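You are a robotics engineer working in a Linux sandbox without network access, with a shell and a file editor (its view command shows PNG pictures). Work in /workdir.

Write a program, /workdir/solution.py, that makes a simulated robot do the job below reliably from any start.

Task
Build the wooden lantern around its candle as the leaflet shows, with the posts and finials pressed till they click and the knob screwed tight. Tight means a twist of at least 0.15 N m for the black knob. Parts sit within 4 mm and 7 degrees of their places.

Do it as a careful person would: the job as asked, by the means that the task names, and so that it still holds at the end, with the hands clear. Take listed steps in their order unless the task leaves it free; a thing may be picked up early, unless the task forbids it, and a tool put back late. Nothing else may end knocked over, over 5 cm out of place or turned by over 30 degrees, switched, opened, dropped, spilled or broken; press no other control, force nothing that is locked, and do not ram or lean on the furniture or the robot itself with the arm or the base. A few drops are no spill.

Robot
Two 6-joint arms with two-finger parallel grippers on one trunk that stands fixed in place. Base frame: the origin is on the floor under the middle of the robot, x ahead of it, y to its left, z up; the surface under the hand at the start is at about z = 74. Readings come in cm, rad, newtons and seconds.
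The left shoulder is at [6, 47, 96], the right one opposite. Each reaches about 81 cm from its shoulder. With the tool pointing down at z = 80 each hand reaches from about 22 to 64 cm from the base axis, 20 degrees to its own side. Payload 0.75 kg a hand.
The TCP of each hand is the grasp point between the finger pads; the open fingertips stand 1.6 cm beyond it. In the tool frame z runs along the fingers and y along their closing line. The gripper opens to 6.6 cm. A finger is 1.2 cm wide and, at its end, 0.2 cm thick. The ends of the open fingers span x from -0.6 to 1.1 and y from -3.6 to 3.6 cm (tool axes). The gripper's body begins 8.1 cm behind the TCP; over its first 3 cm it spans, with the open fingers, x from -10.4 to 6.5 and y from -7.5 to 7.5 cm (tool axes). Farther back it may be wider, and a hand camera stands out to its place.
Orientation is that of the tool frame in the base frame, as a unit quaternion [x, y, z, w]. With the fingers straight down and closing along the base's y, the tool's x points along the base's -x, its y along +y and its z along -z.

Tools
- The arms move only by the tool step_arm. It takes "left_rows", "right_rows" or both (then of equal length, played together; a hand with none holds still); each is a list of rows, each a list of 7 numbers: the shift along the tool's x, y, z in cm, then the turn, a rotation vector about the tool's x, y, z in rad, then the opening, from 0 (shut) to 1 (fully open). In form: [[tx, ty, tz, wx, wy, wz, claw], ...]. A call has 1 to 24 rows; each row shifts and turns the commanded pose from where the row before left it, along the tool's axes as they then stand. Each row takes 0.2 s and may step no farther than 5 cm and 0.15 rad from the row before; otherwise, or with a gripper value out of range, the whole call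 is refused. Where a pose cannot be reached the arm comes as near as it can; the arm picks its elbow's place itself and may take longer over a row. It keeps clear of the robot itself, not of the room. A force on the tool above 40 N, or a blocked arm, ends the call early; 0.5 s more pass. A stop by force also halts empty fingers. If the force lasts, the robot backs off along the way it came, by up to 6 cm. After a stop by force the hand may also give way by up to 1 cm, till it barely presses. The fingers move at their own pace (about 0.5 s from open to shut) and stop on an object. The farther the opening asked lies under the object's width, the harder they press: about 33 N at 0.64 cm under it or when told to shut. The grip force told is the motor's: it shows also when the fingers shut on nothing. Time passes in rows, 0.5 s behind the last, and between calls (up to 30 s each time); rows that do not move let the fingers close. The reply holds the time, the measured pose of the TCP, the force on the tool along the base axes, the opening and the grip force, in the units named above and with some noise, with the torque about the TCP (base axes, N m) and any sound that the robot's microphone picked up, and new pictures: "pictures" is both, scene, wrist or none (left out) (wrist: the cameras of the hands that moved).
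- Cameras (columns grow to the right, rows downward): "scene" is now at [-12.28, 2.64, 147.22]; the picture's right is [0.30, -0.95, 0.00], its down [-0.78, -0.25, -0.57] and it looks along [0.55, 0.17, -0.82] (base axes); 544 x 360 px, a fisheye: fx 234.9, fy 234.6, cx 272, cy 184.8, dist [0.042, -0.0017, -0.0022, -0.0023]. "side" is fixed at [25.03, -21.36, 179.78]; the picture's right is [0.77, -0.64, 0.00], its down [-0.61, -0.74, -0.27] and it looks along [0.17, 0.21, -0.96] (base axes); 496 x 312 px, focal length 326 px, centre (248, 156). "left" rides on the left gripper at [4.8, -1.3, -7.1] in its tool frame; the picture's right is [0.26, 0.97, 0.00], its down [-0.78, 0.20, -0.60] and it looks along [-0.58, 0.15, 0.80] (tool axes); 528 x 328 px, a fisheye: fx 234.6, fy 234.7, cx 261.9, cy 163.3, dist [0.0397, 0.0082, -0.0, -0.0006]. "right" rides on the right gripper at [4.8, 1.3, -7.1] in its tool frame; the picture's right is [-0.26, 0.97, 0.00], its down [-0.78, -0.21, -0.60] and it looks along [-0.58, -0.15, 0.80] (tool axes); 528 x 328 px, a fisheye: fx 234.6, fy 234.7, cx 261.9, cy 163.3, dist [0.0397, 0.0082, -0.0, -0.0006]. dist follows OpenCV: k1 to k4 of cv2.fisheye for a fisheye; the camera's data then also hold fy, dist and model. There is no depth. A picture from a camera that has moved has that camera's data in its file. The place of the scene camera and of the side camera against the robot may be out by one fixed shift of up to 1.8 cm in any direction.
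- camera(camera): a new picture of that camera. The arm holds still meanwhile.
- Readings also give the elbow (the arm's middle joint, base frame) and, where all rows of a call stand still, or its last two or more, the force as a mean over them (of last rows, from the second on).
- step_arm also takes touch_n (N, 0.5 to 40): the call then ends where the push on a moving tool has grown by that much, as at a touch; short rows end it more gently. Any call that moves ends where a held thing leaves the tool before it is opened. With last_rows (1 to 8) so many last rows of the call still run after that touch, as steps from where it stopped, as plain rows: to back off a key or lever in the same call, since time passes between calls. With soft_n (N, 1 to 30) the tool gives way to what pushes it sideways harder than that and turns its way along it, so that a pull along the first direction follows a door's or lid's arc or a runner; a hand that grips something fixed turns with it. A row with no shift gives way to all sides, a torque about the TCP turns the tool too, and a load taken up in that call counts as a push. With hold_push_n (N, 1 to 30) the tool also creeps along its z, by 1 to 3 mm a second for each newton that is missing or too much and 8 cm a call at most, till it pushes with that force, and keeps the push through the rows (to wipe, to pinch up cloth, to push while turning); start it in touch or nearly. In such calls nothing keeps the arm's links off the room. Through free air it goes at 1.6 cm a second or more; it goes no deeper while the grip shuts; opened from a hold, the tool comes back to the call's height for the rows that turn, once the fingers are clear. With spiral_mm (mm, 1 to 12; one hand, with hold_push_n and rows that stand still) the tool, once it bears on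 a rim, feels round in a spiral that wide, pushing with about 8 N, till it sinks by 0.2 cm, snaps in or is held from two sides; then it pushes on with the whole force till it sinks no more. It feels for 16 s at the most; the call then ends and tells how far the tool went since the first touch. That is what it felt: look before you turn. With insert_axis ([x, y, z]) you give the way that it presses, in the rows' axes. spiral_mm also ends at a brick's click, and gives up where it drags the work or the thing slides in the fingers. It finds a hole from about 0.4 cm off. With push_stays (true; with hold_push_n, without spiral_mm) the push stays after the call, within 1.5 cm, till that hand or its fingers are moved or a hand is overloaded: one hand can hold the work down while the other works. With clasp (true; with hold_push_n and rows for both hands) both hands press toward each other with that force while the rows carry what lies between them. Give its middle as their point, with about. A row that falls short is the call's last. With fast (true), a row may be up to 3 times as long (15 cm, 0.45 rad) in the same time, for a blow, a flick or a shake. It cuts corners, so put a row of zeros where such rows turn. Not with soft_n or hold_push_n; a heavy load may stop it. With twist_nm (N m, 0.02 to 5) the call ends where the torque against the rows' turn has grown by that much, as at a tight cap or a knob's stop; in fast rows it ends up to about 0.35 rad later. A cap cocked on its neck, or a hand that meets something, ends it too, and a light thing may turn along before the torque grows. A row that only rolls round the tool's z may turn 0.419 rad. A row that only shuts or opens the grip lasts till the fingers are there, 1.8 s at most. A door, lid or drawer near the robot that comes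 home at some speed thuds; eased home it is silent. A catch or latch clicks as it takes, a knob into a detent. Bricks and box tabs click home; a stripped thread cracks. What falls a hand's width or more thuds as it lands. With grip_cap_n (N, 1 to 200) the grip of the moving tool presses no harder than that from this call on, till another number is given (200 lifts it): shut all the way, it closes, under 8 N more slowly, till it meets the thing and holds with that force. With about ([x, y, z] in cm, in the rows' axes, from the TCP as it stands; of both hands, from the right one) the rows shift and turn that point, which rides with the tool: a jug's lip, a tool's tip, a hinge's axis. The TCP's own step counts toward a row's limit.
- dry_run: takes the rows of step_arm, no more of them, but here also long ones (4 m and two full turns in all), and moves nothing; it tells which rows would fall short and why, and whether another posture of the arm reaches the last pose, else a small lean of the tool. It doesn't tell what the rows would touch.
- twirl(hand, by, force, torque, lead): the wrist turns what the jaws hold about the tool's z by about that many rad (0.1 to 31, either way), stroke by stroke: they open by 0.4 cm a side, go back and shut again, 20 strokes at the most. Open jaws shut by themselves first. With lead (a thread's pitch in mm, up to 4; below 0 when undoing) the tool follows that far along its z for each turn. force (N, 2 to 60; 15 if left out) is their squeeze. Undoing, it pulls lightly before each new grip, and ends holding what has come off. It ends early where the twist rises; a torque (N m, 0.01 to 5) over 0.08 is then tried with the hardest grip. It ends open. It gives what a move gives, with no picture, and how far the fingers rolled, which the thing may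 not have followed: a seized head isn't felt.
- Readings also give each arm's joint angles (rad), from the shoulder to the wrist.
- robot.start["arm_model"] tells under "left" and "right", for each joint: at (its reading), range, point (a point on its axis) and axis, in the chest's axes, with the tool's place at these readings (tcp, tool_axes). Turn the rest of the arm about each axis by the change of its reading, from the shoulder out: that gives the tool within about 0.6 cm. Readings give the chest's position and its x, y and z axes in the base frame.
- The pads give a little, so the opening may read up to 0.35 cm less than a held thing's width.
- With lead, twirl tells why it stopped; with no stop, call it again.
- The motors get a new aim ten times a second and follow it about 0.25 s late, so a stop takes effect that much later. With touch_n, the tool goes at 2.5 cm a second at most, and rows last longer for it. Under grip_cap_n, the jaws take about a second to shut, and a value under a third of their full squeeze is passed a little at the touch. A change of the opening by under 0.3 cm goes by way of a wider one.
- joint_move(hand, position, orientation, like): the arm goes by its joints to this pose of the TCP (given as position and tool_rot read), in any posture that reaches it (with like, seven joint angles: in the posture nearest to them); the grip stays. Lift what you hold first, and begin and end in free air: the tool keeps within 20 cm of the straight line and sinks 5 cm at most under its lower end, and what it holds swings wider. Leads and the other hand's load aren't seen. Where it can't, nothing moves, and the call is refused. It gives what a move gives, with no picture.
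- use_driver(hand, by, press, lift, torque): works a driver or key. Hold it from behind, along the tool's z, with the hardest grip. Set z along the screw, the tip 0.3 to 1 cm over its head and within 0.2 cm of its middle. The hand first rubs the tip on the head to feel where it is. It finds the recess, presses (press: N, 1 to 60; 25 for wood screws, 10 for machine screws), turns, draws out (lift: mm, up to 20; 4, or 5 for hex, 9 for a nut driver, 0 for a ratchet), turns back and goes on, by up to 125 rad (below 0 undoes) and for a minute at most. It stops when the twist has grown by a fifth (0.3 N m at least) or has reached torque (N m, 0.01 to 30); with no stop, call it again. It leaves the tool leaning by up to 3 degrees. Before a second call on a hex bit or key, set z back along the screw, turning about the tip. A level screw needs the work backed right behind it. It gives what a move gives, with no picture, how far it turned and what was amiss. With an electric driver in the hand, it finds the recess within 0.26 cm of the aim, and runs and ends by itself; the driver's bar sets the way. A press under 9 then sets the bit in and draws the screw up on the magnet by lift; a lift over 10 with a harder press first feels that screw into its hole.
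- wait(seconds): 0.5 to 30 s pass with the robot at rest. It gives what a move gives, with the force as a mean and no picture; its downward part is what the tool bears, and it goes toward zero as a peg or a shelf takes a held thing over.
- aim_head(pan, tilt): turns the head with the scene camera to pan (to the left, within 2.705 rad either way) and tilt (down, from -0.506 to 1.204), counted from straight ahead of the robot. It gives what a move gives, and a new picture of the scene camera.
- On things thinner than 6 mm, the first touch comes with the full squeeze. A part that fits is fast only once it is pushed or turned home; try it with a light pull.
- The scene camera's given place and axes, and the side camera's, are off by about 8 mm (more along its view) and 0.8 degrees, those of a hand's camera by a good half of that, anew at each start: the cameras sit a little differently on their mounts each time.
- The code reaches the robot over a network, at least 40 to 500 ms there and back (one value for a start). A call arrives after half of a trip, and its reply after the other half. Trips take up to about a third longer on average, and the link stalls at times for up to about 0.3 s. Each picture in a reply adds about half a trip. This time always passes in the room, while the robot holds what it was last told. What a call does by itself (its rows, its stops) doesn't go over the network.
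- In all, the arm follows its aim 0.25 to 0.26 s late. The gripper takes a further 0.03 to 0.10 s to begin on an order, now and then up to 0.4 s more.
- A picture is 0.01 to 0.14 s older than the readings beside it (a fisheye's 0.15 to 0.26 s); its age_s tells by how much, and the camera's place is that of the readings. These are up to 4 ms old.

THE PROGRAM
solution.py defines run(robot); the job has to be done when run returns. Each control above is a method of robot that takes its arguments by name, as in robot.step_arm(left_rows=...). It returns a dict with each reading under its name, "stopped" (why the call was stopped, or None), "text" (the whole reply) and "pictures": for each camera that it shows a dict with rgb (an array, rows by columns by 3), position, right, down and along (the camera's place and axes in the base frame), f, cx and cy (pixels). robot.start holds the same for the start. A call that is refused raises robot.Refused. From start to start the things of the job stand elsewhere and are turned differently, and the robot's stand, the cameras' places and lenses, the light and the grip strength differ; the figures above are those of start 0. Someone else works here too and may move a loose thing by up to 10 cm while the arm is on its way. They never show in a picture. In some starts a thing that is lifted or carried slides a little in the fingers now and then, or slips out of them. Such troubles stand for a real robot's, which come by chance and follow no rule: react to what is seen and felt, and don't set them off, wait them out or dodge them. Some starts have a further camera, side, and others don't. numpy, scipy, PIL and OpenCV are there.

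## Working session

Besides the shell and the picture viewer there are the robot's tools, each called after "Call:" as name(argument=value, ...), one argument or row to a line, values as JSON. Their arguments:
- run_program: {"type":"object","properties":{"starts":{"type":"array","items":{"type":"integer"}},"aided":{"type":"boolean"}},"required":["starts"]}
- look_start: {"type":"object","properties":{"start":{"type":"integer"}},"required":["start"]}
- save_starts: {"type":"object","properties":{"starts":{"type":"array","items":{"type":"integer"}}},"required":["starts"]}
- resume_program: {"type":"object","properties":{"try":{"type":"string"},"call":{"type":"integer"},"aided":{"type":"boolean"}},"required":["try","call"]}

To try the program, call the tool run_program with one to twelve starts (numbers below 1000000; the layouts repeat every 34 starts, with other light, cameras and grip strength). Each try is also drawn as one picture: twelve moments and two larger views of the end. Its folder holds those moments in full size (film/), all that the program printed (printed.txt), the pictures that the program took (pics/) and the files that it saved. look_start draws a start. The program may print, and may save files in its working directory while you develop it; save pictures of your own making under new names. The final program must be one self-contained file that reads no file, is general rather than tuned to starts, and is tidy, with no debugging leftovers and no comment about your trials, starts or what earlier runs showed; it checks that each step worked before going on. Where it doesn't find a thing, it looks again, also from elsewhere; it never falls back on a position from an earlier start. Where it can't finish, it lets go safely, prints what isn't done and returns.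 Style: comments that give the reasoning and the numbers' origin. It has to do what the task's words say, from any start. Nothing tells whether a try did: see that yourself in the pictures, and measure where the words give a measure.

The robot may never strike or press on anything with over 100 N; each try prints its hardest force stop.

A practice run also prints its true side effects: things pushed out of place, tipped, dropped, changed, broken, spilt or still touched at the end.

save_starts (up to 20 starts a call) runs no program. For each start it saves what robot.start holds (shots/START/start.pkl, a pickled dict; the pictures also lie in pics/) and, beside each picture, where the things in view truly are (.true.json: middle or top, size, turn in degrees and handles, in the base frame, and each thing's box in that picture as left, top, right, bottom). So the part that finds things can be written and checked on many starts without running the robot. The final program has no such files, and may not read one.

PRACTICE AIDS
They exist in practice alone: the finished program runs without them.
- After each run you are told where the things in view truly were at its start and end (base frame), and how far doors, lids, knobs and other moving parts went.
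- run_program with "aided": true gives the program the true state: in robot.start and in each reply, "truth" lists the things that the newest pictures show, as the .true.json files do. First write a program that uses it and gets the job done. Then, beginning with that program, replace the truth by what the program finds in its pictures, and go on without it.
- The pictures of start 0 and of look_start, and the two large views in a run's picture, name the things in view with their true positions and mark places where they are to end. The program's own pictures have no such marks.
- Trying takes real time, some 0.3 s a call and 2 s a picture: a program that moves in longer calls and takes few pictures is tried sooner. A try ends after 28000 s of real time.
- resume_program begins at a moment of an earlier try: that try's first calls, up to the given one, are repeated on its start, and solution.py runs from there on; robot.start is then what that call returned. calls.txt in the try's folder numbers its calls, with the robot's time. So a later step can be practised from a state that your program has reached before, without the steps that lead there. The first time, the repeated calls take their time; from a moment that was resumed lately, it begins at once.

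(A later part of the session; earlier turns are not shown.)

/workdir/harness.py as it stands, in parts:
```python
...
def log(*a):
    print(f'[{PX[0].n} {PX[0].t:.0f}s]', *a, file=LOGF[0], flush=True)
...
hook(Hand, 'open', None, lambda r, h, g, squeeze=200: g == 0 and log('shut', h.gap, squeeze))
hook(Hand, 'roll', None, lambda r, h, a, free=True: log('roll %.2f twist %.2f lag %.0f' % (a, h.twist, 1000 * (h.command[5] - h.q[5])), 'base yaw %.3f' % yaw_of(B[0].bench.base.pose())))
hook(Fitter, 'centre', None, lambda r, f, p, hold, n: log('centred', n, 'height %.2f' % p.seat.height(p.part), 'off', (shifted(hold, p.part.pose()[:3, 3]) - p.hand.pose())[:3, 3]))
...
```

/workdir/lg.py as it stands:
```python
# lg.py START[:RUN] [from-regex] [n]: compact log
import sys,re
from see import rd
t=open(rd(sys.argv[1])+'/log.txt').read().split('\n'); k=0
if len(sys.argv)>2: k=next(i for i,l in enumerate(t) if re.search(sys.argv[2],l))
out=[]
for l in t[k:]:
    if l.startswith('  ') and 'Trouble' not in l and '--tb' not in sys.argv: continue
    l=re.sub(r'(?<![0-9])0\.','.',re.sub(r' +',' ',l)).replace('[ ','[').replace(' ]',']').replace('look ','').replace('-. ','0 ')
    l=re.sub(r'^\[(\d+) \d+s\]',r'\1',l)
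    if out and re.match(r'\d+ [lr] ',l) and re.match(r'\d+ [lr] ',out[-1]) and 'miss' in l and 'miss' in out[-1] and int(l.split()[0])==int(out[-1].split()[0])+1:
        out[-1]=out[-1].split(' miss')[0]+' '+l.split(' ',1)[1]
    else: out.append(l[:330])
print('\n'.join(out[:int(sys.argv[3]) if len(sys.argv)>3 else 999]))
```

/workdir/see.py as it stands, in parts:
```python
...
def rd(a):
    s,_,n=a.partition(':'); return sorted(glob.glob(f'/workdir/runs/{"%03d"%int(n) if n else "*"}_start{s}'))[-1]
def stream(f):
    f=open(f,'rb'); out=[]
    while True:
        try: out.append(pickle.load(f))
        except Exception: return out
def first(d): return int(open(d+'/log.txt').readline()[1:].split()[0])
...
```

```bash
cd /workdir; cat u30.py; cat > u40.py <<'E'
# u40.py START a b : readings per call
import sys,numpy as np
from see import *
d=rd(sys.argv[1]); L=stream(d+'/log.pkl'); n0=first(d); a,b=int(sys.argv[2]),int(sys.argv[3]); pat=sys.argv[4] if len(sys.argv)>4 else None
for k in range(a,b+1):
    name,kw,r,ex=L[k-n0]
    if name=='camera':
        if pat: print(k,'cam',kw['camera'],[(t['name'][-8:],np.round(t.get('middle',t.get('top')),2).tolist(),t.get('turn',t.get('turned'))) for t in r.get('truth',[]) if any(p in t['name'] for p in pat.split(','))])
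        continue
    s='left' if 'left_rows' in kw or kw.get('hand')=='left' else 'right'
    print(k,name[:5],s[0],len(kw.get(s+'_rows',[])),'p',r[s+'_position'],'F',r[s+'_ft_force'],'T',r[s+'_torque'],'gap',r[s+'_finger_gap'],r[s+'_finger_force'],'roll',r[s+'_joint angles'][-1],[l[:60] for l in r['text'].split('\n') if l.startswith(('heard','stopped'))] or '')
E
python - <<'E'
from see import *
L=stream('runs/022_start68/log.pkl')
print(L[958][2]['truth'])
print(L[963][2]['text'])
E
python u40.py 68 958 967
```

```text
import pickle,sys,re
def load(p):
    L=[];f=open(p,'rb')
    while True:
        try: L.append(pickle.load(f))
        except Exception: return L
if __name__=='__main__':
  L=load('runs/021_start65/log.pkl')
  for i in range(238,250):
    n,k,r,ex=L[i]
    print(i,n,r.get('time'),r.get('stopped'),r.get('left_ft_force'),r.get('right_ft_force'),[l for l in r['text'].split('\n') if not l.startswith(('time','left_','right_','chest','head'))], list(r.keys())[-6:] if i==238 else '')
[{'name': 'lantern base', 'centre': [31.5, 1.2, 75.3], 'size': [14.5, 14.5, 2.7], 'yaw': -130.0, 'tilt': 0, 'foot_top_z': [74.0, 76.7]}, {'name': 'candle dish', 'centre': [31.6, 1.2, 76.7], 'size': [5.8, 5.8, 1.5], 'yaw': -65.0, 'tilt': 0, 'foot_top_z': [76.0, 77.5]}, {'name': 'battery candle', 'centre': [31.6, 1.2, 81.2], 'size': [4.4, 4.4, 8.9], 'yaw': 170.0, 'tilt': 0, 'foot_top_z': [76.8, 85.7]}, {'name': 'cross panel', 'centre': [35.4, -2.0, 82.4], 'size': [8.6, 0.5, 12.8], 'yaw': 50.0, 'tilt': 0, 'foot_top_z': [76.0, 88.8]}, {'name': 'cross panel', 'centre': [28.4, -2.7, 82.4], 'size': [8.6, 0.5, 12.8], 'yaw': 140.0, 'tilt': 0, 'foot_top_z': [76.0, 88.8]}, {'name': 'cross panel', 'centre': [34.7, 5.0, 82.4], 'size': [8.6, 0.5, 12.8], 'yaw': -39.0, 'tilt': 0, 'foot_top_z': [76.0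, 88.8]}, {'name': 'cross panel', 'centre': [27.6, 4.4, 82.4], 'size': [8.6, 0.5, 12.8], 'yaw': -130.0, 'tilt': 0, 'foot_top_z': [76.0, 88.8]}, {'name': 'roof plate', 'centre': [31.5, 1.3, 92.9], 'size': [13.2, 13.2, 7.8], 'yaw': -130.0, 'tilt': 0, 'foot_top_z': [89.0, 96.8]}, {'name': 'large roof block', 'centre': [31.5, 1.3, 91.1], 'size': [5.8, 5.8, 1.2], 'yaw': 50.0, 'tilt': 0, 'foot_top_z': [90.5, 91.7]}, {'name': 'medium roof block', 'centre': [31.6, 1.3, 92.3], 'size': [4.5, 4.5, 1.2], 'yaw': -130.0, 'tilt': 0, 'foot_top_z': [91.7, 92.9]}, {'name': 'small roof block', 'centre': [31.6, 1.3, 93.5], 'size': [3.2, 3.2, 1.2], 'yaw': 140.0, 'tilt': 0, 'foot_top_z': [92.9, 94.1]}, {'name': 'white bead', 'centre': [31.6, 1.3, 95.0], 'size': [2.5, 2.3, 1.8], 'yaw': 160.0, 'tilt': 0, 'foot_top_z': [94.1, 95.9]}, {'name': 'corner post', 'centre': [32.2, -5.8, 82.3], 'size': [2.0, 2.0, 15.0], 'yaw': 140.0, 'tilt': 0, 'foot_top_z': [74.8, 89.8]}, {'name': 'corner post', 'centre': [38.6, 1.9, 82.3], 'size': [2.0, 2.0, 15.0], 'yaw': -130.0, 'tilt': 0, 'foot_top_z': [74.8, 89.8]}, {'name': 'corner post', 'centre': [24.5, 0.5, 82.3], 'size': [2.0, 2.0, 15.0], 'yaw': -130.0, 'tilt': 0, 'foot_top_z': [74.8, 89.8]}, {'name': 'corner post', 'centre': [30.9, 8.2, 82.3], 'size': [2.0, 2.0, 15.0], 'yaw': -131.0, 'tilt': 0, 'foot_top_z': [74.8, 89.8]}]
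time: 2030.9
left_position: [33.79, 3.46, 97.99]
left_tool_rot: [0.925, 0.379, 0.005, -0.027]
left_ft_force: [-2.3, 5.1, -1.1]
left_torque: [-0.12, -0.05, -0.03]
left_finger_gap: 0.03
left_finger_force: 0.0
left_joint angles: [1.011, 0.644, 0.0, 0.876, -0.019, 1.674, -1.356]
left_elbow: [18.21, 27.87, 116.35]
right_position: [14.24, 1.42, 102.28]
right_tool_rot: [0.276, 0.832, 0.23, 0.422]
right_ft_force: [-0.5, 0.6, -0.3]
right_torque: [0.01, 0.0, 0.0]
right_finger_gap: 6.58
right_finger_force: 0.0
right_joint angles: [1.752, 0.407, 0.0, 1.442, -1.019, 1.426, 2.625]
right_elbow: [2.77, -30.12, 121.52]
left joints allow a turn about the tool's z of: [1.571, -4.363]
chest position: [0.01, -0.0, 96.0]
chest axes: [[1.0, 0.0, 0.0], [0.0, 1.0, 0.0], [0.0, 0.0, 1.0]]
head pan, tilt: [0.002, 0.902]
stopped in row 7 (left hand): the held thing left the tool; the commanded pose is now the measured one
960 step_ l 2 p [32.21, 2.4, 97.8] F [2.7, -8.6, -0.6] T [0.16, 0.05, 0.03] gap 2.89 9.6 roll 2.611 
961 step_ l 2 p [32.22, 2.37, 97.76] F [5.6, -11.8, 4.3] T [0.18, 0.07, 0.03] gap 2.89 9.6 roll 2.611 
962 step_ l 24 p [32.79, 2.91, 97.82] F [4.6, -2.8, 2.9] T [0.1, 0.16, -0.02] gap 1.77 9.7 roll -0.684 
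963 step_ l 15 p [33.79, 3.46, 97.99] F [-2.3, 5.1, -1.1] T [-0.12, -0.05, -0.03] gap 0.03 0.0 roll -1.356 ['stopped in row 7 (left hand): the held thing left the tool; ']
964 step_ l 2 p [33.35, 3.12, 97.96] F [2.4, -4.0, 1.6] T [0.21, -0.01, -0.03] gap 4.28 0.2 roll -1.356 
965 step_ l 6 p [33.3, 3.1, 101.92] F [-5.6, 10.1, -4.3] T [-0.18, -0.02, -0.02] gap 4.28 0.1 roll -1.356 
966 step_ l 2 p [33.31, 3.09, 102.1] F [-6.7, 10.5, -4.2] T [-0.16, -0.12, 0.02] gap 6.58 0.1 roll -1.356 
967 joint l 0 p [33.31, 3.09, 102.09] F [1.2, -2.4, 1.6] T [0.04, -0.01, 0.0] gap 6.58 0.0 roll -1.356 
```

```bash
cd /workdir; for s in 76 77 78; do python lg.py $s "== knob" 400 | grep "centred\| X \|plan\|shut\|=====\|roll [12]\.\|twist \.[1-9]" | cut -c1-130 | sed 's/base yaw//' | tr '\n' '|' | cut -c1-2600; echo; echo; done
```

```text
701 ===== knob cpu 270 min 53|701 plan knob left cost .2 tilt .0 open 4.3 lean .00 [46.12 54.53 73.99] -> [29.96 4.01 96.02] q [.57 1.84 .05 .74 2.01] [.49 1.15|715 shut 2.76 200|726 shut 2.53 12|729 roll 2.60 twist .06 lag 7  .017|738 centred 0 height .10 off [-.02 .03 .08]|743 shut 2.44 200|775 centred 1 height .59 off [-.01 -.03 .18]|776 shut 2.68 12|779 roll 2.60 twist .06 lag 13  .013|791 centred 1 height .58 off [.04 .05 -.03]|792 shut 2.69 12|795 roll 2.60 twist .07 lag 6  .013|801 centred 2 height .49 off [.02 .03 -.08]|802 shut 2.88 12|805 roll 2.60 twist .05 lag 6  .012|817 centred 3 height .37 off [.04 0 .06]|818 shut 2.89 12|821 roll 2.60 twist .02 lag 9  .013|833 centred 4 height .30 off [-.02 .01 -.05]|834 shut 2.91 12|837 roll 2.60 twist .03 lag 10  .013|843 centred 5 height .18 off [-.02 -.04 .]|844 shut 2.86 12|847 roll 2.60 twist .02 lag 8  .011|853 centred 6 height .09 off [.06 -.01 -.06]|858 shut 2.59 200|893 centred 7 height .08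 off [-.03 .05 -.22]|894 shut 2.9 12|896 X new Trouble('the left arm was stopped: stopped in row 24 (left hand): the held thing left the tool; the commanded pose is no|900 ===== knob cpu 320 min 79|900 plan knob left cost .5 tilt .0 open 4.3 lean .00 [29.86 4.09 96.08] -> [29.84 4.1 96.01] q [.49 1.16 .04 1.51 -1.32] [.49 1.15|910 shut 2.87 200|913 shut 2.91 12|915 X new Trouble('the left arm was stopped: stopped in row 14 (left hand): the held thing left the tool; the commanded pose is no|919 X recover Missing('the knob is not where it was') < recover|919 ===== knob cpu 337 min 82|953 X new Trouble('the knob is not to be found') < step add seek|953 ===== knob cpu 410 min 90|989 X new Trouble('the knob is not to be found') < step add seek|991 ===== finial cpu 441 min 96|991 ===== end cpu 441 min 96|


771 ===== knob cpu 290 min 58|771 plan knob left cost .9 tilt .0 open 4.3 lean .00 [35.13 34.34 74.03] -> [41.05 10.11 96.] q [.38 2.23 -.01 .54 2.4] [.57 1.03 |781 shut 2.79 200|795 shut 2.81 12|798 roll 2.60 twist .02 lag 4  -.153|810 centred 0 height .74 off [-.05 -.05 -.]|811 shut 2.74 12|814 roll 2.60 twist .00 lag 10  -.150|820 centred 1 height .65 off [-.02 -.02 -.02]|821 shut 2.87 12|824 roll 2.60 twist .04 lag 10  -.160|830 centred 2 height .55 off [-.01 0 -.12]|831 shut 2.86 12|834 roll 2.60 twist .00 lag 5  -.159|843 centred 3 height .45 off [. -.02 .18]|844 shut 2.89 12|847 roll 2.60 twist .03 lag 2  -.157|853 centred 4 height .32 off [-.05 . -.08]|854 shut 2.89 12|857 roll 2.60 twist .02 lag 6  -.156|863 centred 5 height .24 off [-.01 .02 -.04]|864 shut 2.86 12|867 roll 2.60 twist .06 lag 10  -.157|873 centred 6 height .15 off [.02 .03 -.04]|874 shut 2.88 12|877 X new Trouble('the left arm was stopped: stopped in row 15 (left hand): the held thing left the tool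; the commanded pose is no|881 ===== knob cpu 316 min 75|881 plan knob left cost .8 tilt .0 open 4.3 lean .00 [40.89 10.18 96.16] -> [40.84 10.18 96.01] q [.56 1.04 -.03 1.56 -.27] [.56 1|891 shut 2.78 200|894 shut 2.81 12|896 X new Trouble('the left arm was stopped: stopped in row 17 (left hand): the held thing left the tool; the commanded pose is no|900 X recover Missing('the knob is not where it was') < recover|900 ===== knob cpu 323 min 77|933 X new Trouble('the knob is not to be found') < step add seek|933 ===== knob cpu 394 min 84|965 X new Trouble('the knob is not to be found') < step add seek|969 ===== finial cpu 435 min 90|969 plan finial left cost .9 tilt -.2 open 3.1 lean .00 [50.6 20.75 74.] -> [48.81 12.94 90.61] q [.93 1.14 -.21 1.2 -.9] [.59 1.1|979 shut 1.66 200|1003 ===== finial cpu 453 min 95|1003 plan finial left cost 1.5 tilt -.4 open 3.1 lean .00 [36.5 1.01 74.01] -> [39.28 16.95 90.58] q [1.01 1.02 .4 1.2 1.3] [.16 1|1016 shut 1.64 200|1037 ===== finial cpu 483 min 99|1037 ===== end cpu 483 min 99|


773 ===== knob cpu 335 min 61|773 plan knob left cost 2.2 tilt .0 open 4.3 lean .00 [53.75 45.79 73.99] -> [37.19 4.94 95.95] q [.74 1.49 .05 .89 2.55] [.65 .87|784 shut 2.77 200|800 shut 2.8 12|803 roll 2.60 twist .06 lag 7  -.165|818 centred 0 height .79 off [.02 . .09]|819 shut 2.89 12|822 roll 2.60 twist .05 lag 5  -.171|831 centred 1 height .72 off [.05 -.02 .1]|832 shut 2.87 12|835 roll 2.60 twist .03 lag 9  -.169|850 centred 2 height .61 off [. .01 -.13]|851 shut 2.92 12|854 roll 2.60 twist -.02 lag 9  -.173|869 centred 3 height .48 off [-.06 -.08 -.12]|870 shut 2.88 12|873 roll 2.60 twist .09 lag 8  -.175|888 centred 4 height .38 off [-.04 .03 -.26]|889 shut 2.91 12|892 roll 2.60 twist .05 lag 8  -.176|901 centred 5 height .30 off [-.02 -.03 -.1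]|902 shut 2.89 12|905 roll 2.60 twist .01 lag 7  -.179|911 centred 6 height .21 off [.01 -.03 -.14]|912 shut 2.9 12|915 X new Trouble('the left arm was stopped: stopped in row 12 (left hand): the held thing left the tool; the commanded pose is no|919 ===== knob cpu 374 min 80|919 plan knob left cost 4.7 tilt .0 open 4.3 lean .00 [37.03 4.88 96.17] -> [37.07 4.9 95.96] q [.65 .86 .05 1.61 1.55] [.65 .87 .|927 shut 2.84 200|929 X new Trouble('the left hand cannot reach there') < step add transfer put screw joints|933 ===== knob cpu 381 min 82|933 plan knob left cost 4.7 tilt .0 open 4.3 lean .00 [37.06 4.89 96.12] -> [37.06 4.89 95.97] q [.65 .86 .05 1.61 1.57] [.65 .87 |945 shut 2.84 200|947 X new Trouble('the left hand cannot reach there') < step add transfer put screw joints|951 ===== knob cpu 390 min 83|951 plan knob left cost 4.7 tilt .0 open 4.3 lean .00 [37.05 4.89 96.09] -> [37.05 4.89 95.97] q [.65 .86 .05 1.61 1.58] [.65 .86 |959 shut 2.79 200|961 X new Trouble('the left hand cannot reach there') < step add transfer put screw joints|969 ===== finial cpu 401 min 85|969 plan finial left cost 1.5 tilt .2 open 3.1 lean .00 [37.09 21.84 74.49] -> [43.2 9.02 90.56] q [.62 1.72 -.09 .94 2.58] [.58 1|980 shut 1.65 200|997 ===== finial cpu 435 min 90|997 plan finial right cost 2.1 tilt .7 open 3.1 lean .00 [45.08 -36.91 74.51] -> [33.09 11.06 90.57] q [.84 1.43 -.46 1.38 2.56] [|1011 shut 1.66 200|1034 ===== finial cpu 451 min 95|1034 plan finial right cost 2.8 tilt .3 open 3.1 lean .00 [61.47 -42.27 74.48] -> [41.27 -1.27 90.55] q [.81 1.35 0 .66 .14] [.64 |1048 shut 1.69 200|1072 ===== finial cpu 470 min 99|1072 ===== end cpu 470 min 99|
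```

```bash
cd /workdir; cat > tr.py <<'E'
# tr.py START a b names : changes of the truth
import sys,numpy as np
from see import *
d=rd(sys.argv[1]); L=stream(d+'/log.pkl'); n0=first(d); a,b=int(sys.argv[2]),int(sys.argv[3]); pat=sys.argv[4].split(',') if len(sys.argv)>4 else ['']
last={}
for k in range(a,min(b+1,n0+len(L))):
    T=L[k-n0][2].get('truth')
    if not T: continue
    out=[]
    for t in T:
        if not any(p in t['name'] for p in pat): continue
        v=(*t['centre'],t['yaw'],t['tilt']); old=last.setdefault(t['name'],[])
        same=[o for o in old if np.abs(np.subtract(o[:3],v[:3])).max()<.25 and abs((o[3]-v[3]+180)%360-180)<2.5 and abs(o[4]-v[4])<2.5]
        if not same:
            old[:]=[o for o in old if np.abs(np.subtract(o[:3],v[:3])).max()>1.5][-6:]+[v]; out.append('%s %.1f,%.1f,%.1f y%d t%d'%(t['name'].replace('roof ','').replace('corner ','').replace('cross ','').replace(' block','').split()[-1],*v))
    if out: print(k,'; '.join(out))
E
python tr.py 76 715 991 knob,base; echo; python tr.py 68 955 1028 knob,base,plate;  echo; python tr.py 77 800 969 knob,base; echo; python u40.py 68 1018 1025;  python u40.py 76 894 896; python u40.py 77 874 877;
```

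```text
715 base 30.1,4.4,75.3 y91 t0
896 base 30.9,4.7,75.9 y82 t5
897 base 30.9,4.8,75.3 y82 t0
915 base 32.0,4.7,75.8 y72 t4
916 base 32.0,4.8,75.3 y73 t0
937 knob 32.0,4.9,97.5 y-141 t0

955 base 31.5,1.2,75.3 y-130 t0; plate 31.5,1.3,92.9 y-130 t0
962 base 31.9,1.1,75.7 y-132 t2; plate 31.9,0.4,93.2 y-132 t2
963 base 32.1,1.2,75.3 y-134 t0; plate 31.9,0.9,93.3 y-134 t4
964 plate 32.1,1.1,92.9 y-134 t0

800 base 40.8,10.0,75.3 y-98 t0
877 base 40.7,9.9,76.0 y-101 t5
878 base 40.9,9.9,75.3 y-101 t0
896 base 41.9,9.8,75.7 y-113 t3
897 base 41.9,9.9,75.3 y-112 t0
921 knob 41.8,9.9,97.5 y68 t0

1018 step_ l 3 p [32.85, 2.4, 97.24] F [0.4, -1.4, 2.1] T [0.15, 0.04, 0.01] gap 4.33 0.1 roll 0.682 
1019 step_ l 2 p [32.85, 2.37, 97.22] F [-0.1, 1.3, -0.3] T [0.03, -0.02, 0.0] gap 2.65 33.0 roll 0.681 
1020 step_ l 4 p [32.88, 2.24, 97.04] F [2.6, -3.9, 10.5] T [0.04, 0.07, -0.06] gap 2.62 33.1 roll 0.675 
1021 step_ l 3 p [32.91, 2.25, 97.02] F [-2.6, 3.3, 2.7] T [-0.39, -0.02, 0.19] gap 2.58 32.7 roll 0.653 
1022 step_ l 3 p [32.91, 2.26, 97.0] F [0.0, -1.0, 8.0] T [-0.11, 0.11, 0.29] gap 2.58 33.2 roll 0.595 
1023 step_ l 3 p [32.91, 2.26, 96.99] F [0.1, -1.4, 6.7] T [-0.14, 0.1, 0.23] gap 2.57 33.3 roll 0.545 
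1024 step_ l 2 p [32.88, 2.33, 96.65] F [0.9, -3.0, 2.4] T [0.13, 0.08, 0.05] gap 4.25 0.0 roll 0.508 
1025 step_ l 6 p [32.47, 2.5, 99.75] F [0.0, -0.9, -2.6] T [-0.14, -0.1, 0.0] gap 4.25 0.0 roll 0.504 
894 step_ l 2 p [30.32, 4.44, 97.69] F [-1.5, 2.8, 2.3] T [-0.1, 0.08, -0.01] gap 2.9 10.5 roll 2.601 
895 step_ l 2 p [30.34, 4.39, 97.54] F [2.1, -3.2, 6.9] T [0.15, 0.18, 0.06] gap 2.9 10.2 roll 2.602 
896 step_ l 24 p [31.17, 5.23, 97.03] F [-0.9, 4.4, -0.6] T [-0.13, -0.08, -0.02] gap 0.03 20.7 roll -0.684 ['stopped in row 24 (left hand): the held thing left the tool;']
874 step_ l 2 p [40.58, 10.08, 97.94] F [1.3, -0.9, 3.3] T [0.09, 0.23, -0.05] gap 2.88 12.7 roll 2.602 
875 step_ l 2 p [40.63, 10.02, 97.84] F [4.1, -3.2, 7.8] T [0.11, 0.17, -0.02] gap 2.88 12.2 roll 2.602 
876 step_ l 24 p [40.69, 10.32, 97.28] F [-0.9, 2.5, 0.6] T [-0.03, -0.05, 0.05] gap 2.64 11.6 roll -0.686 
877 step_ l 15 p [41.03, 10.35, 97.36] F [7.0, -6.4, 3.7] T [0.12, 0.17, 0.01] gap 0.0 3.2 roll -2.429 ['stopped in row 15 (left hand): the held thing left the tool;']
```

```bash
cd /workdir; python lg.py 69 "^\[207" 75 | cut -c1-210; python tr.py 69 100 290 post,panel,bead | cut -c1-260
```

```text
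207 l .75 cand .94/45 
207 left candle miss 6,-2,-2/1,4,0
207 ===== post cpu 69 min 15
207 plan post left cost .2 tilt .3 open 3.4 lean .00 [51.63 31.52 74.5] -> [45.19 4.34 74.9] q [.48 1.73 .24 .66 -.67] [.81 1.11 -.22 1. .83]
211 l .19 post .22/83 off [-.06 .1 -10.9] LOW pane .24/81 LOW post .17/67 LOW pane .00/30 LOW post .25/64 LOW pane .00/46 LOW pane .05/56 LOW larg .07/53 LOW knob .04/29 LOW bead .16/38
211 X new Missing('the post is not where it was') < step add transfer begin take approach
214 ===== post cpu 74 min 16
217 l .32 LOW pane .06/17 LOW post .04/71 LOW post .00/28 LOW post .00/16 LOW knob .00/34 LOW bead .16/39
217 found 0 of 1 []
219 l .47 LOW pane .00/24 LOW post .09/52 LOW post .14/59 LOW post .05/80 LOW pane .00/15 LOW knob .04/30 LOW bead .17/28
219 found 0 of 1 []
222 r .28 LOW post .06/33 LOW pane .16/54 LOW pane .11/16 LOW larg .11/24 LOW knob .10/20
222 found 0 of 1 []
224 l .37 LOW pane .02/40 LOW post .06/52 LOW pane .15/90 LOW pane .21/58 LOW larg .00/42 LOW knob .00/17
224 found 0 of 1 []
227 r .83 
227 found 0 of 1 []
229 r .76 LOW post .08/15
229 found 0 of 1 []
229 plan post left cost .2 tilt .3 open 3.4 lean .00 [56.8 31.97 74.51] -> [45.18 4.34 74.9] q [.6 1.51 .18 .74 -.53] [.81 1.11 -.23 1. .83]
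233 l .17 post .20/83 off [-.01 .03 -11.01] LOW pane .19/82 LOW pane .15/82 LOW post .16/36 LOW pane .03/32 LOW pane .00/44 LOW knob .05/29
233 X new Missing('the post is not where it was') < step add transfer begin take approach
236 ===== post cpu 105 min 18
239 l .21 LOW pane .00/28 LOW pane .00/17 LOW post .08/72 LOW post .19/31 LOW knob .03/34 LOW bead .03/44
239 found 0 of 2 []
241 l .51 LOW pane .00/33 LOW pane .00/39 LOW post .00/19 LOW knob .17/40 LOW bead .12/43
241 found 0 of 2 []
244 r .24 LOW pane .14/67 LOW post .21/60 LOW pane .14/20 LOW post .02/37 LOW pane .11/42 LOW knob .22/21
244 found 0 of 2 []
246 l .36 LOW pane .03/32 LOW pane .22/74 LOW pane .20/92
246 found 0 of 2 []
249 r .98 
249 found 0 of 2 []
251 l .44 LOW pane .19/59 LOW pane .21/66 LOW pane .14/51 LOW larg .00/22
251 found 0 of 2 []
251 plan post left cost .2 tilt .3 open 3.4 lean .00 [61.98 32.42 74.52] -> [45.16 4.33 74.89] q [.76 1.22 .15 .87 -.46] [.81 1.11 -.23 1. .83]
255 l .19 post .13/83 off [-.06 .11 -11.06] LOW pane .17/82 LOW pane .03/32
255 X new Missing('the post is not where it was') < step add transfer begin take approach
258 ===== post cpu 137 min 20
261 l .06 LOW pane .15/47 LOW pane .00/26 LOW pane .00/15 LOW post .10/52 LOW bead .13/47
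261 found 0 of 3 []
264 l .16 LOW pane .18/73 LOW pane .18/77 LOW post .00/17 LOW pane .15/61 LOW knob .06/38
264 found 0 of 3 []
267 r .40 LOW pane .13/52 LOW post .03/31 LOW pane .16/25 LOW knob .12/19
267 found 0 of 3 []
270 l .09 LOW pane .09/18 LOW post .07/60 LOW pane .06/46 LOW knob .00/15
270 found 0 of 3 []
272 l .48 LOW pane .03/35 LOW knob .00/17 LOW bead .23/19
272 found 0 of 3 []
276 l .36 LOW pane .11/90 LOW pane .25/80 LOW pane .15/39 LOW larg .00/47 LOW knob .21/27
276 found 0 of 3 []
276 plan post left cost .6 tilt .4 open 3.4 lean .00 [67.19 32.86 74.53] -> [45.16 4.33 74.89] q [.89 .99 .19 .88 -.46] [.76 1.21 -.34 .89 .94]
281 l .15 post .11/88 off [.28 -.1 -10.66] LOW pane .21/33 LOW pane .24/83 LOW pane .16/72
281 X new Missing('the post is not where it was') < step add transfer begin take approach
288 ===== post cpu 174 min 24
291 l .01 LOW pane .00/17 LOW pane .00/30 LOW pane .00/16 LOW knob .06/15
291 found 0 of 3 []
294 l .46 LOW pane .16/39 LOW pane .02/56 LOW pane .17/70 LOW knob .00/26
294 found 0 of 3 []
297 r .21 LOW pane .20/18 LOW pane .00/17 LOW pane .05/19 LOW pane .00/15 LOW larg .02/33 LOW knob .05/21
297 found 0 of 3 []
300 l .18 LOW pane .08/35 LOW pane .25/51 LOW pane .25/47 LOW pane .15/72 LOW knob .21/29
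300 found 0 of 3 []
302 l .14 LOW pane .19/79 LOW pane .14/68 LOW pane .19/66 LOW pane .21/64 LOW larg .01/60
302 found 0 of 3 []
304 r .96 
304 found 0 of 3 []
307 r .83 
307 found 0 of 3 []
309 l .47 LOW pane .18/32 LOW pane .07/29 LOW pane .00/25 LOW pane .00/23 LOW knob .08/27
309 found 0 of 3 []
311 r .72 
311 found 0 of 3 []
313 r .88 
313 found 0 of 3 []
100 panel 50.7,43.7,80.9 y-85 t0; panel 55.8,44.1,80.9 y-85 t0; panel 61.0,44.5,80.9 y-85 t0; panel 66.2,44.9,80.9 y-85 t0; bead 52.6,26.8,75.4 y-150 t0; post 51.7,30.7,82.0 y-85 t0; post 56.9,31.1,82.0 y-85 t0; post 62.1,31.6,82.0 y-85 t0; post 67.2,32.0,82.0
107 panel 50.7,49.3,80.9 y-89 t0; panel 55.9,49.3,80.9 y-89 t0; panel 61.1,49.3,80.9 y-89 t0; panel 66.4,49.4,80.9 y-90 t0; bead 51.5,32.4,75.4 y-154 t0; post 52.2,30.7,79.5 y-82 t62; post 56.0,35.3,82.0 y-90 t10; post 61.2,35.4,82.0 y-90 t10; post 66.4,35.8,8
108 panel 50.7,50.5,80.9 y-91 t0; panel 55.9,50.5,80.9 y-91 t0; panel 61.1,50.4,80.9 y-91 t0; panel 66.3,50.3,80.9 y-91 t0; bead 51.1,33.7,75.4 y-155 t0; post 52.4,32.1,79.5 y-83 t62; post 55.7,37.1,82.0 y-91 t5; post 60.9,37.0,82.0 y-91 t5; post 66.1,37.8,82.
109 post 51.5,30.3,76.5 y89 t102; post 55.7,37.7,82.0 y-91 t0; post 60.9,36.3,82.0 y-91 t10; post 66.1,38.7,82.0 y-91 t10
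268 post 62.2,37.6,82.0 y-91 t10
```

```bash
cd /workdir; cat src/c_vision.py
```

```text
# ---------------------------------------------------------------- pictures

class Picture:
    """One picture with its lens, its pose T, and how much each pixel has of each of the kit's colours."""

    def __init__(self, data, camera):
        self.camera, self.T, self.q = camera, camera.pose(), camera.parent and camera.parent.q
        self.focus = np.array([data['f'], data.get('fy', data['f'])])
        self.centre = np.array([data['cx'], data['cy']]) - 0.5   # counted from the first pixel's middle
        self.fisheye = np.array(data['dist']) if data.get('model') == 'fisheye' else None
        rgb = cv2.GaussianBlur(data['rgb'].astype(np.float32), (0, 0), 0.6)
        rows, columns = rgb.shape[:2]
        self.inside = np.zeros((rows, columns), np.uint8)
        cv2.circle(self.inside, (columns // 2, rows // 2), round(1.19 * data['f']), 1, -1)   # the lens's circle
        self.inside[:3] = self.inside[-3:] = self.inside[:, :3] = self.inside[:, -3:] = 0
        self.free = self.inside.copy()
        # Colour steps count half as much again as brightness steps: shadows make none.
        tones = cv2.transform(rgb, np.array([[1 / 3, 1 / 3, 1 / 3], [1.5, -1.5, 0], [0, 1.5, -1.5]]))
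        self.tones = (tones * 64).astype(np.int16)   # whole numbers save memory
        self.paint, self.sights = self._colours(cv2.GaussianBlur(rgb, (0, 0), 0.5)), {}

    def _colours(self, rgb):
        """Colours are judged against the grey table, which takes out exposure and colour cast."""
        grid = np.mgrid[34:76:1.5, -60:60:1.5, TABLE:TABLE + 1].reshape(3, -1).T
        spots = self.pixels(grid)
        seen = self.sample(rgb, spots)[self.has(self.inside, spots)] + 1
        seen = seen[seen[:, 1] > 85]
        if self.camera.greys:
            known = np.median(np.diff(np.log(self.camera.greys)), 0)
            grey = seen[(abs(np.diff(np.log(seen)) - known) < [0.04, 0.06]).all(1)]
        else:   # trays, wood and floor are all more yellow than the table
            yellow = np.log(seen[:, 1] / seen[:, 2])
            grey = seen[abs(yellow - np.quantile(yellow, 0.2)) < 0.04]
        if len(grey) > 60 or not self.camera.greys:
            self.camera.greys.append(np.median(grey, 0))
        # The cast belongs to the camera, the brightness also to the view.
        greys = np.array(self.camera.greys)
        table = np.median(greys / greys[:, 1:2], 0) * np.sqrt(greys[-1, 1] * np.median(greys[:, 1]))
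        level = np.log((rgb + 12) / (table + 12).astype(np.float32))
        red, yellow, light = level[..., 0] - level[..., 1], level[..., 1] - level[..., 2], level[..., 1]
        paint = [None] * 6
        paint[GREEN] = ramp(-red, 0.025, 0.06) * ramp(yellow, 0.03, 0.09)
        paint[BROWN] = ramp(red, 0.07, 0.14)
        paint[CREAM] = ramp(yellow, 0.04, 0.13) * ramp(red, -0.045, -0.015) * ramp(-red, -0.2, -0.12) * ramp(light, -0.7, -0.4)
        plain = ramp(-yellow, -0.1, -0.04) * ramp(-red, -0.1, -0.05)
        paint[GREY] = plain * ramp(light, -1.1, -0.7)
        paint[WHITE] = plain * np.clip(ramp(light, 0.02, 0.2) + ramp(-yellow, 0.02, 0.08), 0, 1) * ramp(light, -0.2, 0)
        paint[BLACK] = ramp(-light, 0.55, 0.95) * ramp(-red, -0.2, -0.1)
        return [(layer * 255).astype(np.uint8) for layer in paint]

    def pixels(self, points):
        seen = (points - self.T[:3, 3]) @ self.T[:3, :3]
        if self.fisheye is None:
            scale = 1 / np.maximum(seen[..., 2], 1e-3)
        else:
            aside = np.hypot(seen[..., 0], seen[..., 1]) + 1e-9
            angle = np.minimum(np.arctan2(aside, seen[..., 2]), 1.6)
            k, square = self.fisheye, angle * angle
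            scale = angle * (1 + square * (k[0] + square * (k[1] + square * (k[2] + square * k[3])))) / aside
        return self.centre + self.focus * seen[..., :2] * scale[..., None]

    @staticmethod
    def sample(image, spots):
        flat = spots.reshape(-1, 2).astype(np.float32)
        padded = np.concatenate([flat, np.zeros((-len(flat) % 256, 2), np.float32)]).reshape(-1, 256, 2)
        values = cv2.remap(image, padded, None, cv2.INTER_LINEAR, borderMode=cv2.BORDER_REPLICATE)
        return values.reshape(-1, *image.shape[2:])[:len(flat)].reshape(*spots.shape[:-1], *image.shape[2:])

    @staticmethod
    def has(mask, spots):
        index = np.clip(spots + 0.5, 0, [mask.shape[1] - 1, mask.shape[0] - 1]).astype(int)
        return mask[index[..., 1], index[..., 0]] > 0

    def shows(self, thing):
        """The share of its edges that were found, and how many were sought, of a thing and all that it carries."""
        sights = [sight for other, sight in self.sights.items() if other is thing or other.under(thing)]
        return agreement(sights), sum(sight.worth.sum() for sight in sights)

    def blot(self, mask, corners, border=0):
        """Clears from the mask what the convex body with these corners covers."""
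        corners = np.asarray(corners)
        share = np.linspace(0, 1, 6)[:, None, None, None]   # a fisheye bends the edges
        spots = self.pixels((corners * share + corners[:, None] * (1 - share)).reshape(-1, 3))
        hull = cv2.convexHull(np.clip(spots, -2000, 2000).round().astype(np.int32))
        cv2.fillConvexPoly(mask, hull, 0)
        if border:
            cv2.polylines(mask, [hull], True, 0, 2 * border)


class Sight:
    """The edges of one thing in one picture: where they should be, and where they are found."""

    def __init__(self, picture, thing, T, others):
        self.picture, self.thing = picture, thing
        eye = picture.T[:3, 3]
        own_eye = carry(inverse(T), eye)
        edges = thing.shape.outline(own_eye)
        points = carry(T, edges[:, :3])
        keep = picture.has(picture.inside if thing.kind == 'fingers' else picture.free, picture.pixels(points))
        keep &= norm(cross(edges[:, 3:6], unit(own_eye - edges[:, :3]))) > 0.15   # not seen end on
        middle = carry(T, thing.shape.middle) - eye
        for shape, place in [(thing.shape, T)] + others if keep.any() else ():
            way = carry(place, shape.middle) - eye
            span = shape.radius / norm(way) + thing.shape.radius / norm(middle)
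            if keep.any() and (span > 0.7 or norm(unit(way) - unit(middle)) < 1.1 * span):
                back = inverse(place)
                keep[keep] = ~shape.hides(carry(back, points[keep]), carry(back, eye))
        self.edges = edges[keep]
        view = own_eye - self.edges[:, :3]
        self.rim = ((view * self.edges[:, 6:9]).sum(1) > 0) != ((view * self.edges[:, 9:12]).sum(1) > 0)
        self.count, self.reach, self.share, self.worth = len(self.edges), None, 0.0, np.zeros(0)

    def project(self, T):
        """Works out each point's pixel, and how that moves across the edge as the thing does."""
        points = carry(T, self.edges[:, :3])
        self.spots = self.picture.pixels(points)
        slope = (self.picture.pixels(points[:, None] + 1e-3 * np.eye(3)) - self.spots[:, None]) / 1e-3
        along = np.einsum('ni,nij->nj', self.edges[:, 3:6] @ T[:3, :3].T, slope)
        out = np.einsum('ni,nij->nj', (self.edges[:, 6:9] + self.edges[:, 9:12]) @ T[:3, :3].T, slope)
        across = unit(along[:, ::-1] * [1, -1])
        self.across = across * np.where((across * out).sum(1) < 0, -1, 1)[:, None]
        # Points nearer than 4 px to each other read the same pixels and so count for less.
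        self.worth = np.minimum(norm(along) * self.edges[:, 13] / 4, 1)
        push = np.einsum('nij,nj->ni', slope, self.across)
        self.lever = np.c_[push, cross(points - carry(T, self.thing.shape.middle), push)]

    def doubt(self, covariance):
        """How far, in pixels, the edges may lie from where they are expected."""
        return 2.5 * np.sqrt(np.quantile(((self.lever @ covariance) * self.lever).sum(1), 0.8))

    def search(self, reach):
        """Looks across each edge for the sharpest step that has the thing's colour on its inner side."""
        self.reach = reach
        stride = max(0.5, reach / 16)
        steps = np.arange(-round(reach / stride) - 5, round(reach / stride) + 6) * stride
        line = self.spots[:, None] + steps[:, None] * self.across[:, None]
        aside = 1.3 * self.across[:, None, ::-1] * [1, -1]
        tones = self.picture.sample(self.picture.tones, np.array([line - aside, line, line + aside])).mean(0) / 64
        sharp = norm(tones[:, 3:] - tones[:, :-3]) / np.sqrt(tones[:, 3:, 0] + tones[:, :-3, 0] + 16)
        paint = np.zeros(line.shape[:2])
        for colour in np.unique(self.edges[:, 12]):
            rows = self.edges[:, 12] == colour
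            paint[rows] = self.picture.sample(self.picture.paint[int(colour)], line[rows]) / 255
        inner, outer = np.maximum(paint[:, :-9], paint[:, 2:-7]), paint[:, 9:]
        before, middle, after = sharp[:, 2:-4], sharp[:, 3:-3], sharp[:, 4:-2]
        where = (steps[:-9] + steps[9:]) / 2
        contrast = np.maximum(inner - outer, 0)
        if reach > 9:   # from afar only the border of the colour can be told from other edges
            fits = contrast * self.rim[:, None]
        else:
            fits = np.where(self.rim[:, None], (inner + contrast) / 2, np.maximum(inner, outer) / 2)
        peak = (middle >= before) & (middle > after) & (middle > 0.3) & (fits > 0.12)
        score = peak * np.sqrt(middle) * fits * np.exp(-0.5 * (where / (0.6 * reach)) ** 2)
        best = np.arange(self.count), score.argmax(1)
        bend = np.minimum(before[best] - 2 * middle[best] + after[best], -1e-6)
        offset = where[best[1]] + stride * np.clip((before[best] - after[best]) / bend / 2, -1, 1)
        self.found = self.spots + offset[:, None] * self.across
        self.hit = score[best] > 0
        if self.thing.kind != 'fingers':
            self.hit &= self.picture.has(self.picture.free, self.found)

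    def evidence(self):
        """The normal equations for the step of the thing against the camera."""
        miss = ((self.found - self.spots) * self.across).sum(1)
        self.share = (self.worth * self.hit * (abs(miss) < 1.1)).sum() / self.worth.sum()
        noise = max(0.5, self.reach / 5)
        weight = self.worth * self.hit / (1 + (miss / (2 * noise)) ** 2) ** 2 / noise ** 2
        # Blur and glare swell or shrink an outline by about 0.3 px; a seventh unknown takes that up.
        lever = np.c_[self.lever, self.rim]
        H, g = lever.T @ (lever * weight[:, None]), lever.T @ (weight * miss)
        swell = H[:6, 6] / (H[6, 6] + 1 / 0.3 ** 2)
        H, g = H[:6, :6] - np.outer(swell, H[6, :6]), g[:6] - swell * g[6]
        # However many points agree, no picture fixes a thing better than to a third of a pixel.
        distance = norm(self.thing.middle() - self.picture.T[:3, 3])
        limit = max(0.015, 0.6 * noise * distance / self.picture.focus[0])
        damping = np.eye(6) + H * np.repeat([limit, limit / self.thing.shape.radius], 3) ** 2
        return np.linalg.solve(damping, H), np.linalg.solve(damping, g)


def agreement(sights):
    """The share of all the edges sought that were found in their places."""
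    return sum(s.share * s.worth.sum() for s in sights) / (sum(s.worth.sum() for s in sights) + 1e-9)


# ---------------------------------------------------------------- the estimate of where everything is

class Frame:
    """A pose under a parent frame, with six unknowns in the estimate that nudge it."""

    def __init__(self, world, T, doubt, parent=None):
        self.world, self.unknowns = world, world.allot(6)
        self.put(T, doubt, parent)

    def put(self, T, doubt, parent=None):
        self.nominal, self.parent = T, parent
        self.world.forget(self.unknowns, doubt)

    def loosen(self, doubt, about=None):
        """Adds doubt; that of the turn may be about another point of the parent frame."""
        lever = np.eye(6)
        if about is not None:
            lever[:3, 3:] = skew(about - self.local()[:3, 3])
        self.world.P[self.unknowns, self.unknowns] += lever @ np.diag(np.square(doubt)) @ lever.T

    def local(self):
        return nudged(self.nominal, self.world.x[self.unknowns])

    def pose(self):
        return self.local() if self.parent is None else self.parent.pose() @ self.local()

    def lever(self, point):
        """How the unknowns shift and turn a point that rides on this frame."""
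        if self.parent is None:
            lever, axes = np.zeros((6, len(self.world.x))), np.eye(3)
        else:
            lever, axes = self.parent.lever(point), self.parent.pose()[:3, :3]
        lever[:3, self.unknowns] = np.hstack([axes, skew(self.pose()[:3, 3] - point) @ axes])
        lever[3:, self.unknowns] = np.hstack([np.zeros((3, 3)), axes])
        return lever

    def under(self, frame):
        return self.parent is not None and (self.parent is frame or self.parent.under(frame))


class Camera(Frame):
    def __init__(self, world, T, doubt, parent=None):
        super().__init__(world, T, doubt, parent)
        self.greys = []   # the table's colour in each of its pictures


class Thing(Frame):
    def __init__(self, world, kind, T, doubt, parent=None):
        super().__init__(world, T, doubt, parent)
        self.kind, self.shape = kind, SHAPES.get(kind)

    def middle(self):
        return carry(self.pose(), self.shape.middle)


class Wrist:
    """Where a hand truly is, given its motors' readings q.

    The task says that a hand lies some millimetres and up to 6 degrees off its readings. That is
    modelled as a zero error of each joint, a sag of the three loaded joints, a shift and tip of
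    the arm's foot, and a small remainder that wanders as the arm moves.
    """
    DOUBT = np.array([0.02, 0.012, 0.012, 0.04, 0.04, 0.04] + [0.012] * 3 + [0.5, 0.5, 0.7, 0.005, 0.005])
    WANDER = np.array([0.07] * 3 + [0.0025] * 3)
    parent = None

    def __init__(self, world, side, q):
        self.world, self.side, self.q = world, side, q
        self.errors, self.rest = world.allot(14), world.allot(6)
        world.forget(self.errors, self.DOUBT)
        world.forget(self.rest, self.WANDER)
        self.known = None, None

    def read(self, q):
        moved = step_to(linkage(self.side, q)[0], linkage(self.side, self.q)[0])
        kept = 0.9 * np.exp(-norm(moved[:3]) / 15 - norm(moved[3:]))
        self.q = q
        x, P = self.world.x, self.world.P
        x[self.rest] *= kept
        P[self.rest] *= kept
        P[:, self.rest] *= kept
        P[self.rest, self.rest] += (1 - kept ** 2) * np.diag(self.WANDER ** 2)

    def _model(self, q):
        errors = self.world.x[self.errors]
        load = np.diag(loads(self.side, q))[:, [1, 2, 4]]
        T, points, axes = linkage(self.side, q + errors[:6] + load @ errors[6:9])
        foot = pose(SHOULDER[self.side] + errors[9:12], turn([*errors[12:], 0])) @ pose(-SHOULDER[self.side])
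        return nudged(foot @ T, self.world.x[self.rest]), points, axes, load

    def _now(self):
        key = self.q.tobytes() + self.world.x[self.errors.start:self.rest.stop].tobytes()
        if key != self.known[0]:
            self.known = key, self._model(self.q)
        return self.known[1]

    def pose(self, q=None):
        return (self._now() if q is None else self._model(q))[0]

    def lever(self, point):
        T, points, axes, load = self._now()
        joints = np.vstack([cross(axes, point - points).T, axes.T])

        def rigid(origin):
            return np.block([[np.eye(3), skew(origin - point)], [np.zeros((3, 3)), np.eye(3)]])

        lever = np.zeros((6, len(self.world.x)))
        lever[:, self.errors] = np.hstack([joints, joints @ load, rigid(SHOULDER[self.side])[:, :5]])
        lever[:, self.rest] = rigid(T[:3, 3])
        return lever

    def under(self, frame):
        return False


class World:
    """A Kalman filter over the errors of arms and cameras and the poses of all things."""
    # The farthest, in pixels, that a thing's edges are sought: large plain things can be followed
    # from far off, small ones would be mistaken for their neighbours.
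    REACH = {'tray': 48, 'base': 40, 'fingers': 40, 'roof': 12, 'post': 7, 'panel': 7, 'rack': 7, 'sticks': 7}

    def __init__(self):
        self.x, self.P, self.things = np.zeros(0), np.zeros((0, 0)), []

    def allot(self, count):
        self.x, self.P = np.pad(self.x, (0, count)), np.pad(self.P, (0, count))
        return slice(len(self.x) - count, len(self.x))

    def forget(self, unknowns, doubt):
        self.x[unknowns] = self.P[unknowns] = self.P[:, unknowns] = 0
        self.P[unknowns, unknowns] = np.diag(np.square(doubt))

    def add(self, kind, T, doubt, parent=None):
        self.things.append(Thing(self, kind, T, doubt, parent))
        return self.things[-1]

    def of(self, *kinds):
        return [thing for thing in self.things if thing.kind in kinds]

    def sight(self, picture, thing):
        others = [(other.shape, other.pose()) for other in self.things if other is not thing]
        return Sight(picture, thing, thing.pose(), [] if thing.kind == 'fingers' else others)

    def study(self, picture, things, tries=2):
        """Improves the estimate from one picture; returns each thing's Sight.

        A fit that finds few edges may have caught the wrong ones. It is then repeated with more
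        doubt about the camera's pose, and from other likely turns of it; the best fit counts.
        """
        start, P, camera = self.x.copy(), self.P, picture.camera
        slack = camera.parent.rest if camera.parent else camera.unknowns
        wider = P.copy()
        wider[slack, slack] += np.diag((4 * Wrist.WANDER) ** 2)
        lever = camera.lever(picture.T[:3, 3])[3:]
        kicks = 1.3 * np.linalg.solve(np.linalg.cholesky(lever @ wider @ lever.T), lever @ wider)
        fits = []
        for k, kick in enumerate([0, 0, *kicks, *-kicks][:tries]):
            self.x, self.P = start + kick, wider if k else P
            fitted, sights = self._fit(picture, things, start)
            fits.append((agreement(sights.values()) - 0.08 * (k > 0), -k, self.x, fitted, sights))
            if fits[-1][0] > 0.68:
                break
        share, _, x, fitted, sights = max(fits)
        self.x, self.P = (start, P) if tries > 2 and share < 0.35 else (x, fitted)
        picture.T = camera.pose()
        return sights

    def anchor(self, picture, things):
        """Fits the pose of a hand's earlier picture to what has been learnt since. That teaches nothing else."""
        wrist = picture.camera.parent
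        kept = self.x, self.P, wrist.q
        self.x, self.P, wrist.q = self.x.copy(), np.zeros_like(self.P), picture.q
        self.forget(wrist.rest, 2 * Wrist.WANDER)
        self.study(picture, things)
        self.x, self.P, wrist.q = kept

    def trace(self, picture, thing, slips):
        """Follows a thing that may have slipped by a mix of three steps; returns the best fit's share and unknowns."""
        start, P = self.x, self.P
        family = [other for other in self.things if other is thing or other.under(thing)]
        self.P = np.zeros_like(P)
        self.P[thing.unknowns, thing.unknowns] = 0.3 * slips.T @ slips + np.diag(spread(0.02, 0.02, 0.003, 0.003) ** 2)
        fits = []
        for mix in sorted(itertools.product((0, -1, 1), repeat=3), key=norm):
            self.x = start.copy()
            self.x[thing.unknowns] += mix @ slips
            sights = self._fit(picture, family, self.x.copy())[1]
            fits.append((agreement(sights.values()) - 0.02 * norm(mix), self.x[thing.unknowns].tolist()))
            if fits[-1][0] > 0.75:
                break
        self.x, self.P = start, P
        return max(fits)

    def _fit(self, picture, things, start):
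        """Fits the things' edges, from far to near."""
        camera, P = picture.camera, self.P
        picture.T = camera.pose()
        placed = {thing: (thing.shape, thing.pose()) for thing in self.things}
        sights, doubted = {}, set()
        for attempt in range(8):
            used, wide = [], False
            for thing in things:
                old = sights.get(thing)
                if old is None or (old.reach or 99) > 6:   # what is hidden changes with larger steps
                    others = [entry for other, entry in placed.items() if thing.kind != 'fingers' and other is not thing]
                    sights[thing] = Sight(picture, thing, thing.pose(), others)
                sight = sights[thing]
                if sight.count < 6 or thing in doubted:
                    sight.reach = 2.5
                    continue
                sight.project(thing.pose())
                lever = thing.lever(thing.middle()) - camera.lever(thing.middle())
                reach, limit = sight.doubt(lever @ P @ lever.T), self.REACH.get(thing.kind, 12)
                if reach > 1.5 * limit and attempt < 3:
                    wide = True
                    continue
                last = old.reach if old is not None and old.reach else None
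                sight.search(float(np.clip(reach, 2.5, limit) if last is None else max(2.5, np.clip(reach, last / 2.2, last / 1.4))))
                wide |= sight.reach > 2.5
                used.append((sight, lever))
            if not used:
                continue
            levers = np.vstack([lever for _, lever in used])
            spread_out = levers @ self.P
            for _ in range(3):
                H, g = zip(*(sight.evidence() for sight, _ in used))
                H = block_diag(*H)
                gain = np.linalg.solve((np.eye(len(H)) + H @ spread_out @ levers.T).T, spread_out).T
                self.x = start + gain @ (np.concatenate(g) + H @ levers @ (self.x - start))
                picture.T = camera.pose()
                for sight, _ in used:
                    sight.project(sight.thing.pose())
            P = self.P - gain @ H @ spread_out
            placed = {thing: (thing.shape, thing.pose()) for thing in self.things}
            # A thing whose edges are mostly missing is not where it was thought; it must not pull at the rest.
            missing = {sight.thing for sight, _ in used if sight.reach <= 2.5 and sight.share < 0.3}
            doubted |= missing
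            if not wide and not missing:
                break
        if not used:
            self.x, P = start, self.P
        return (P + P.T) / 2, sights
```

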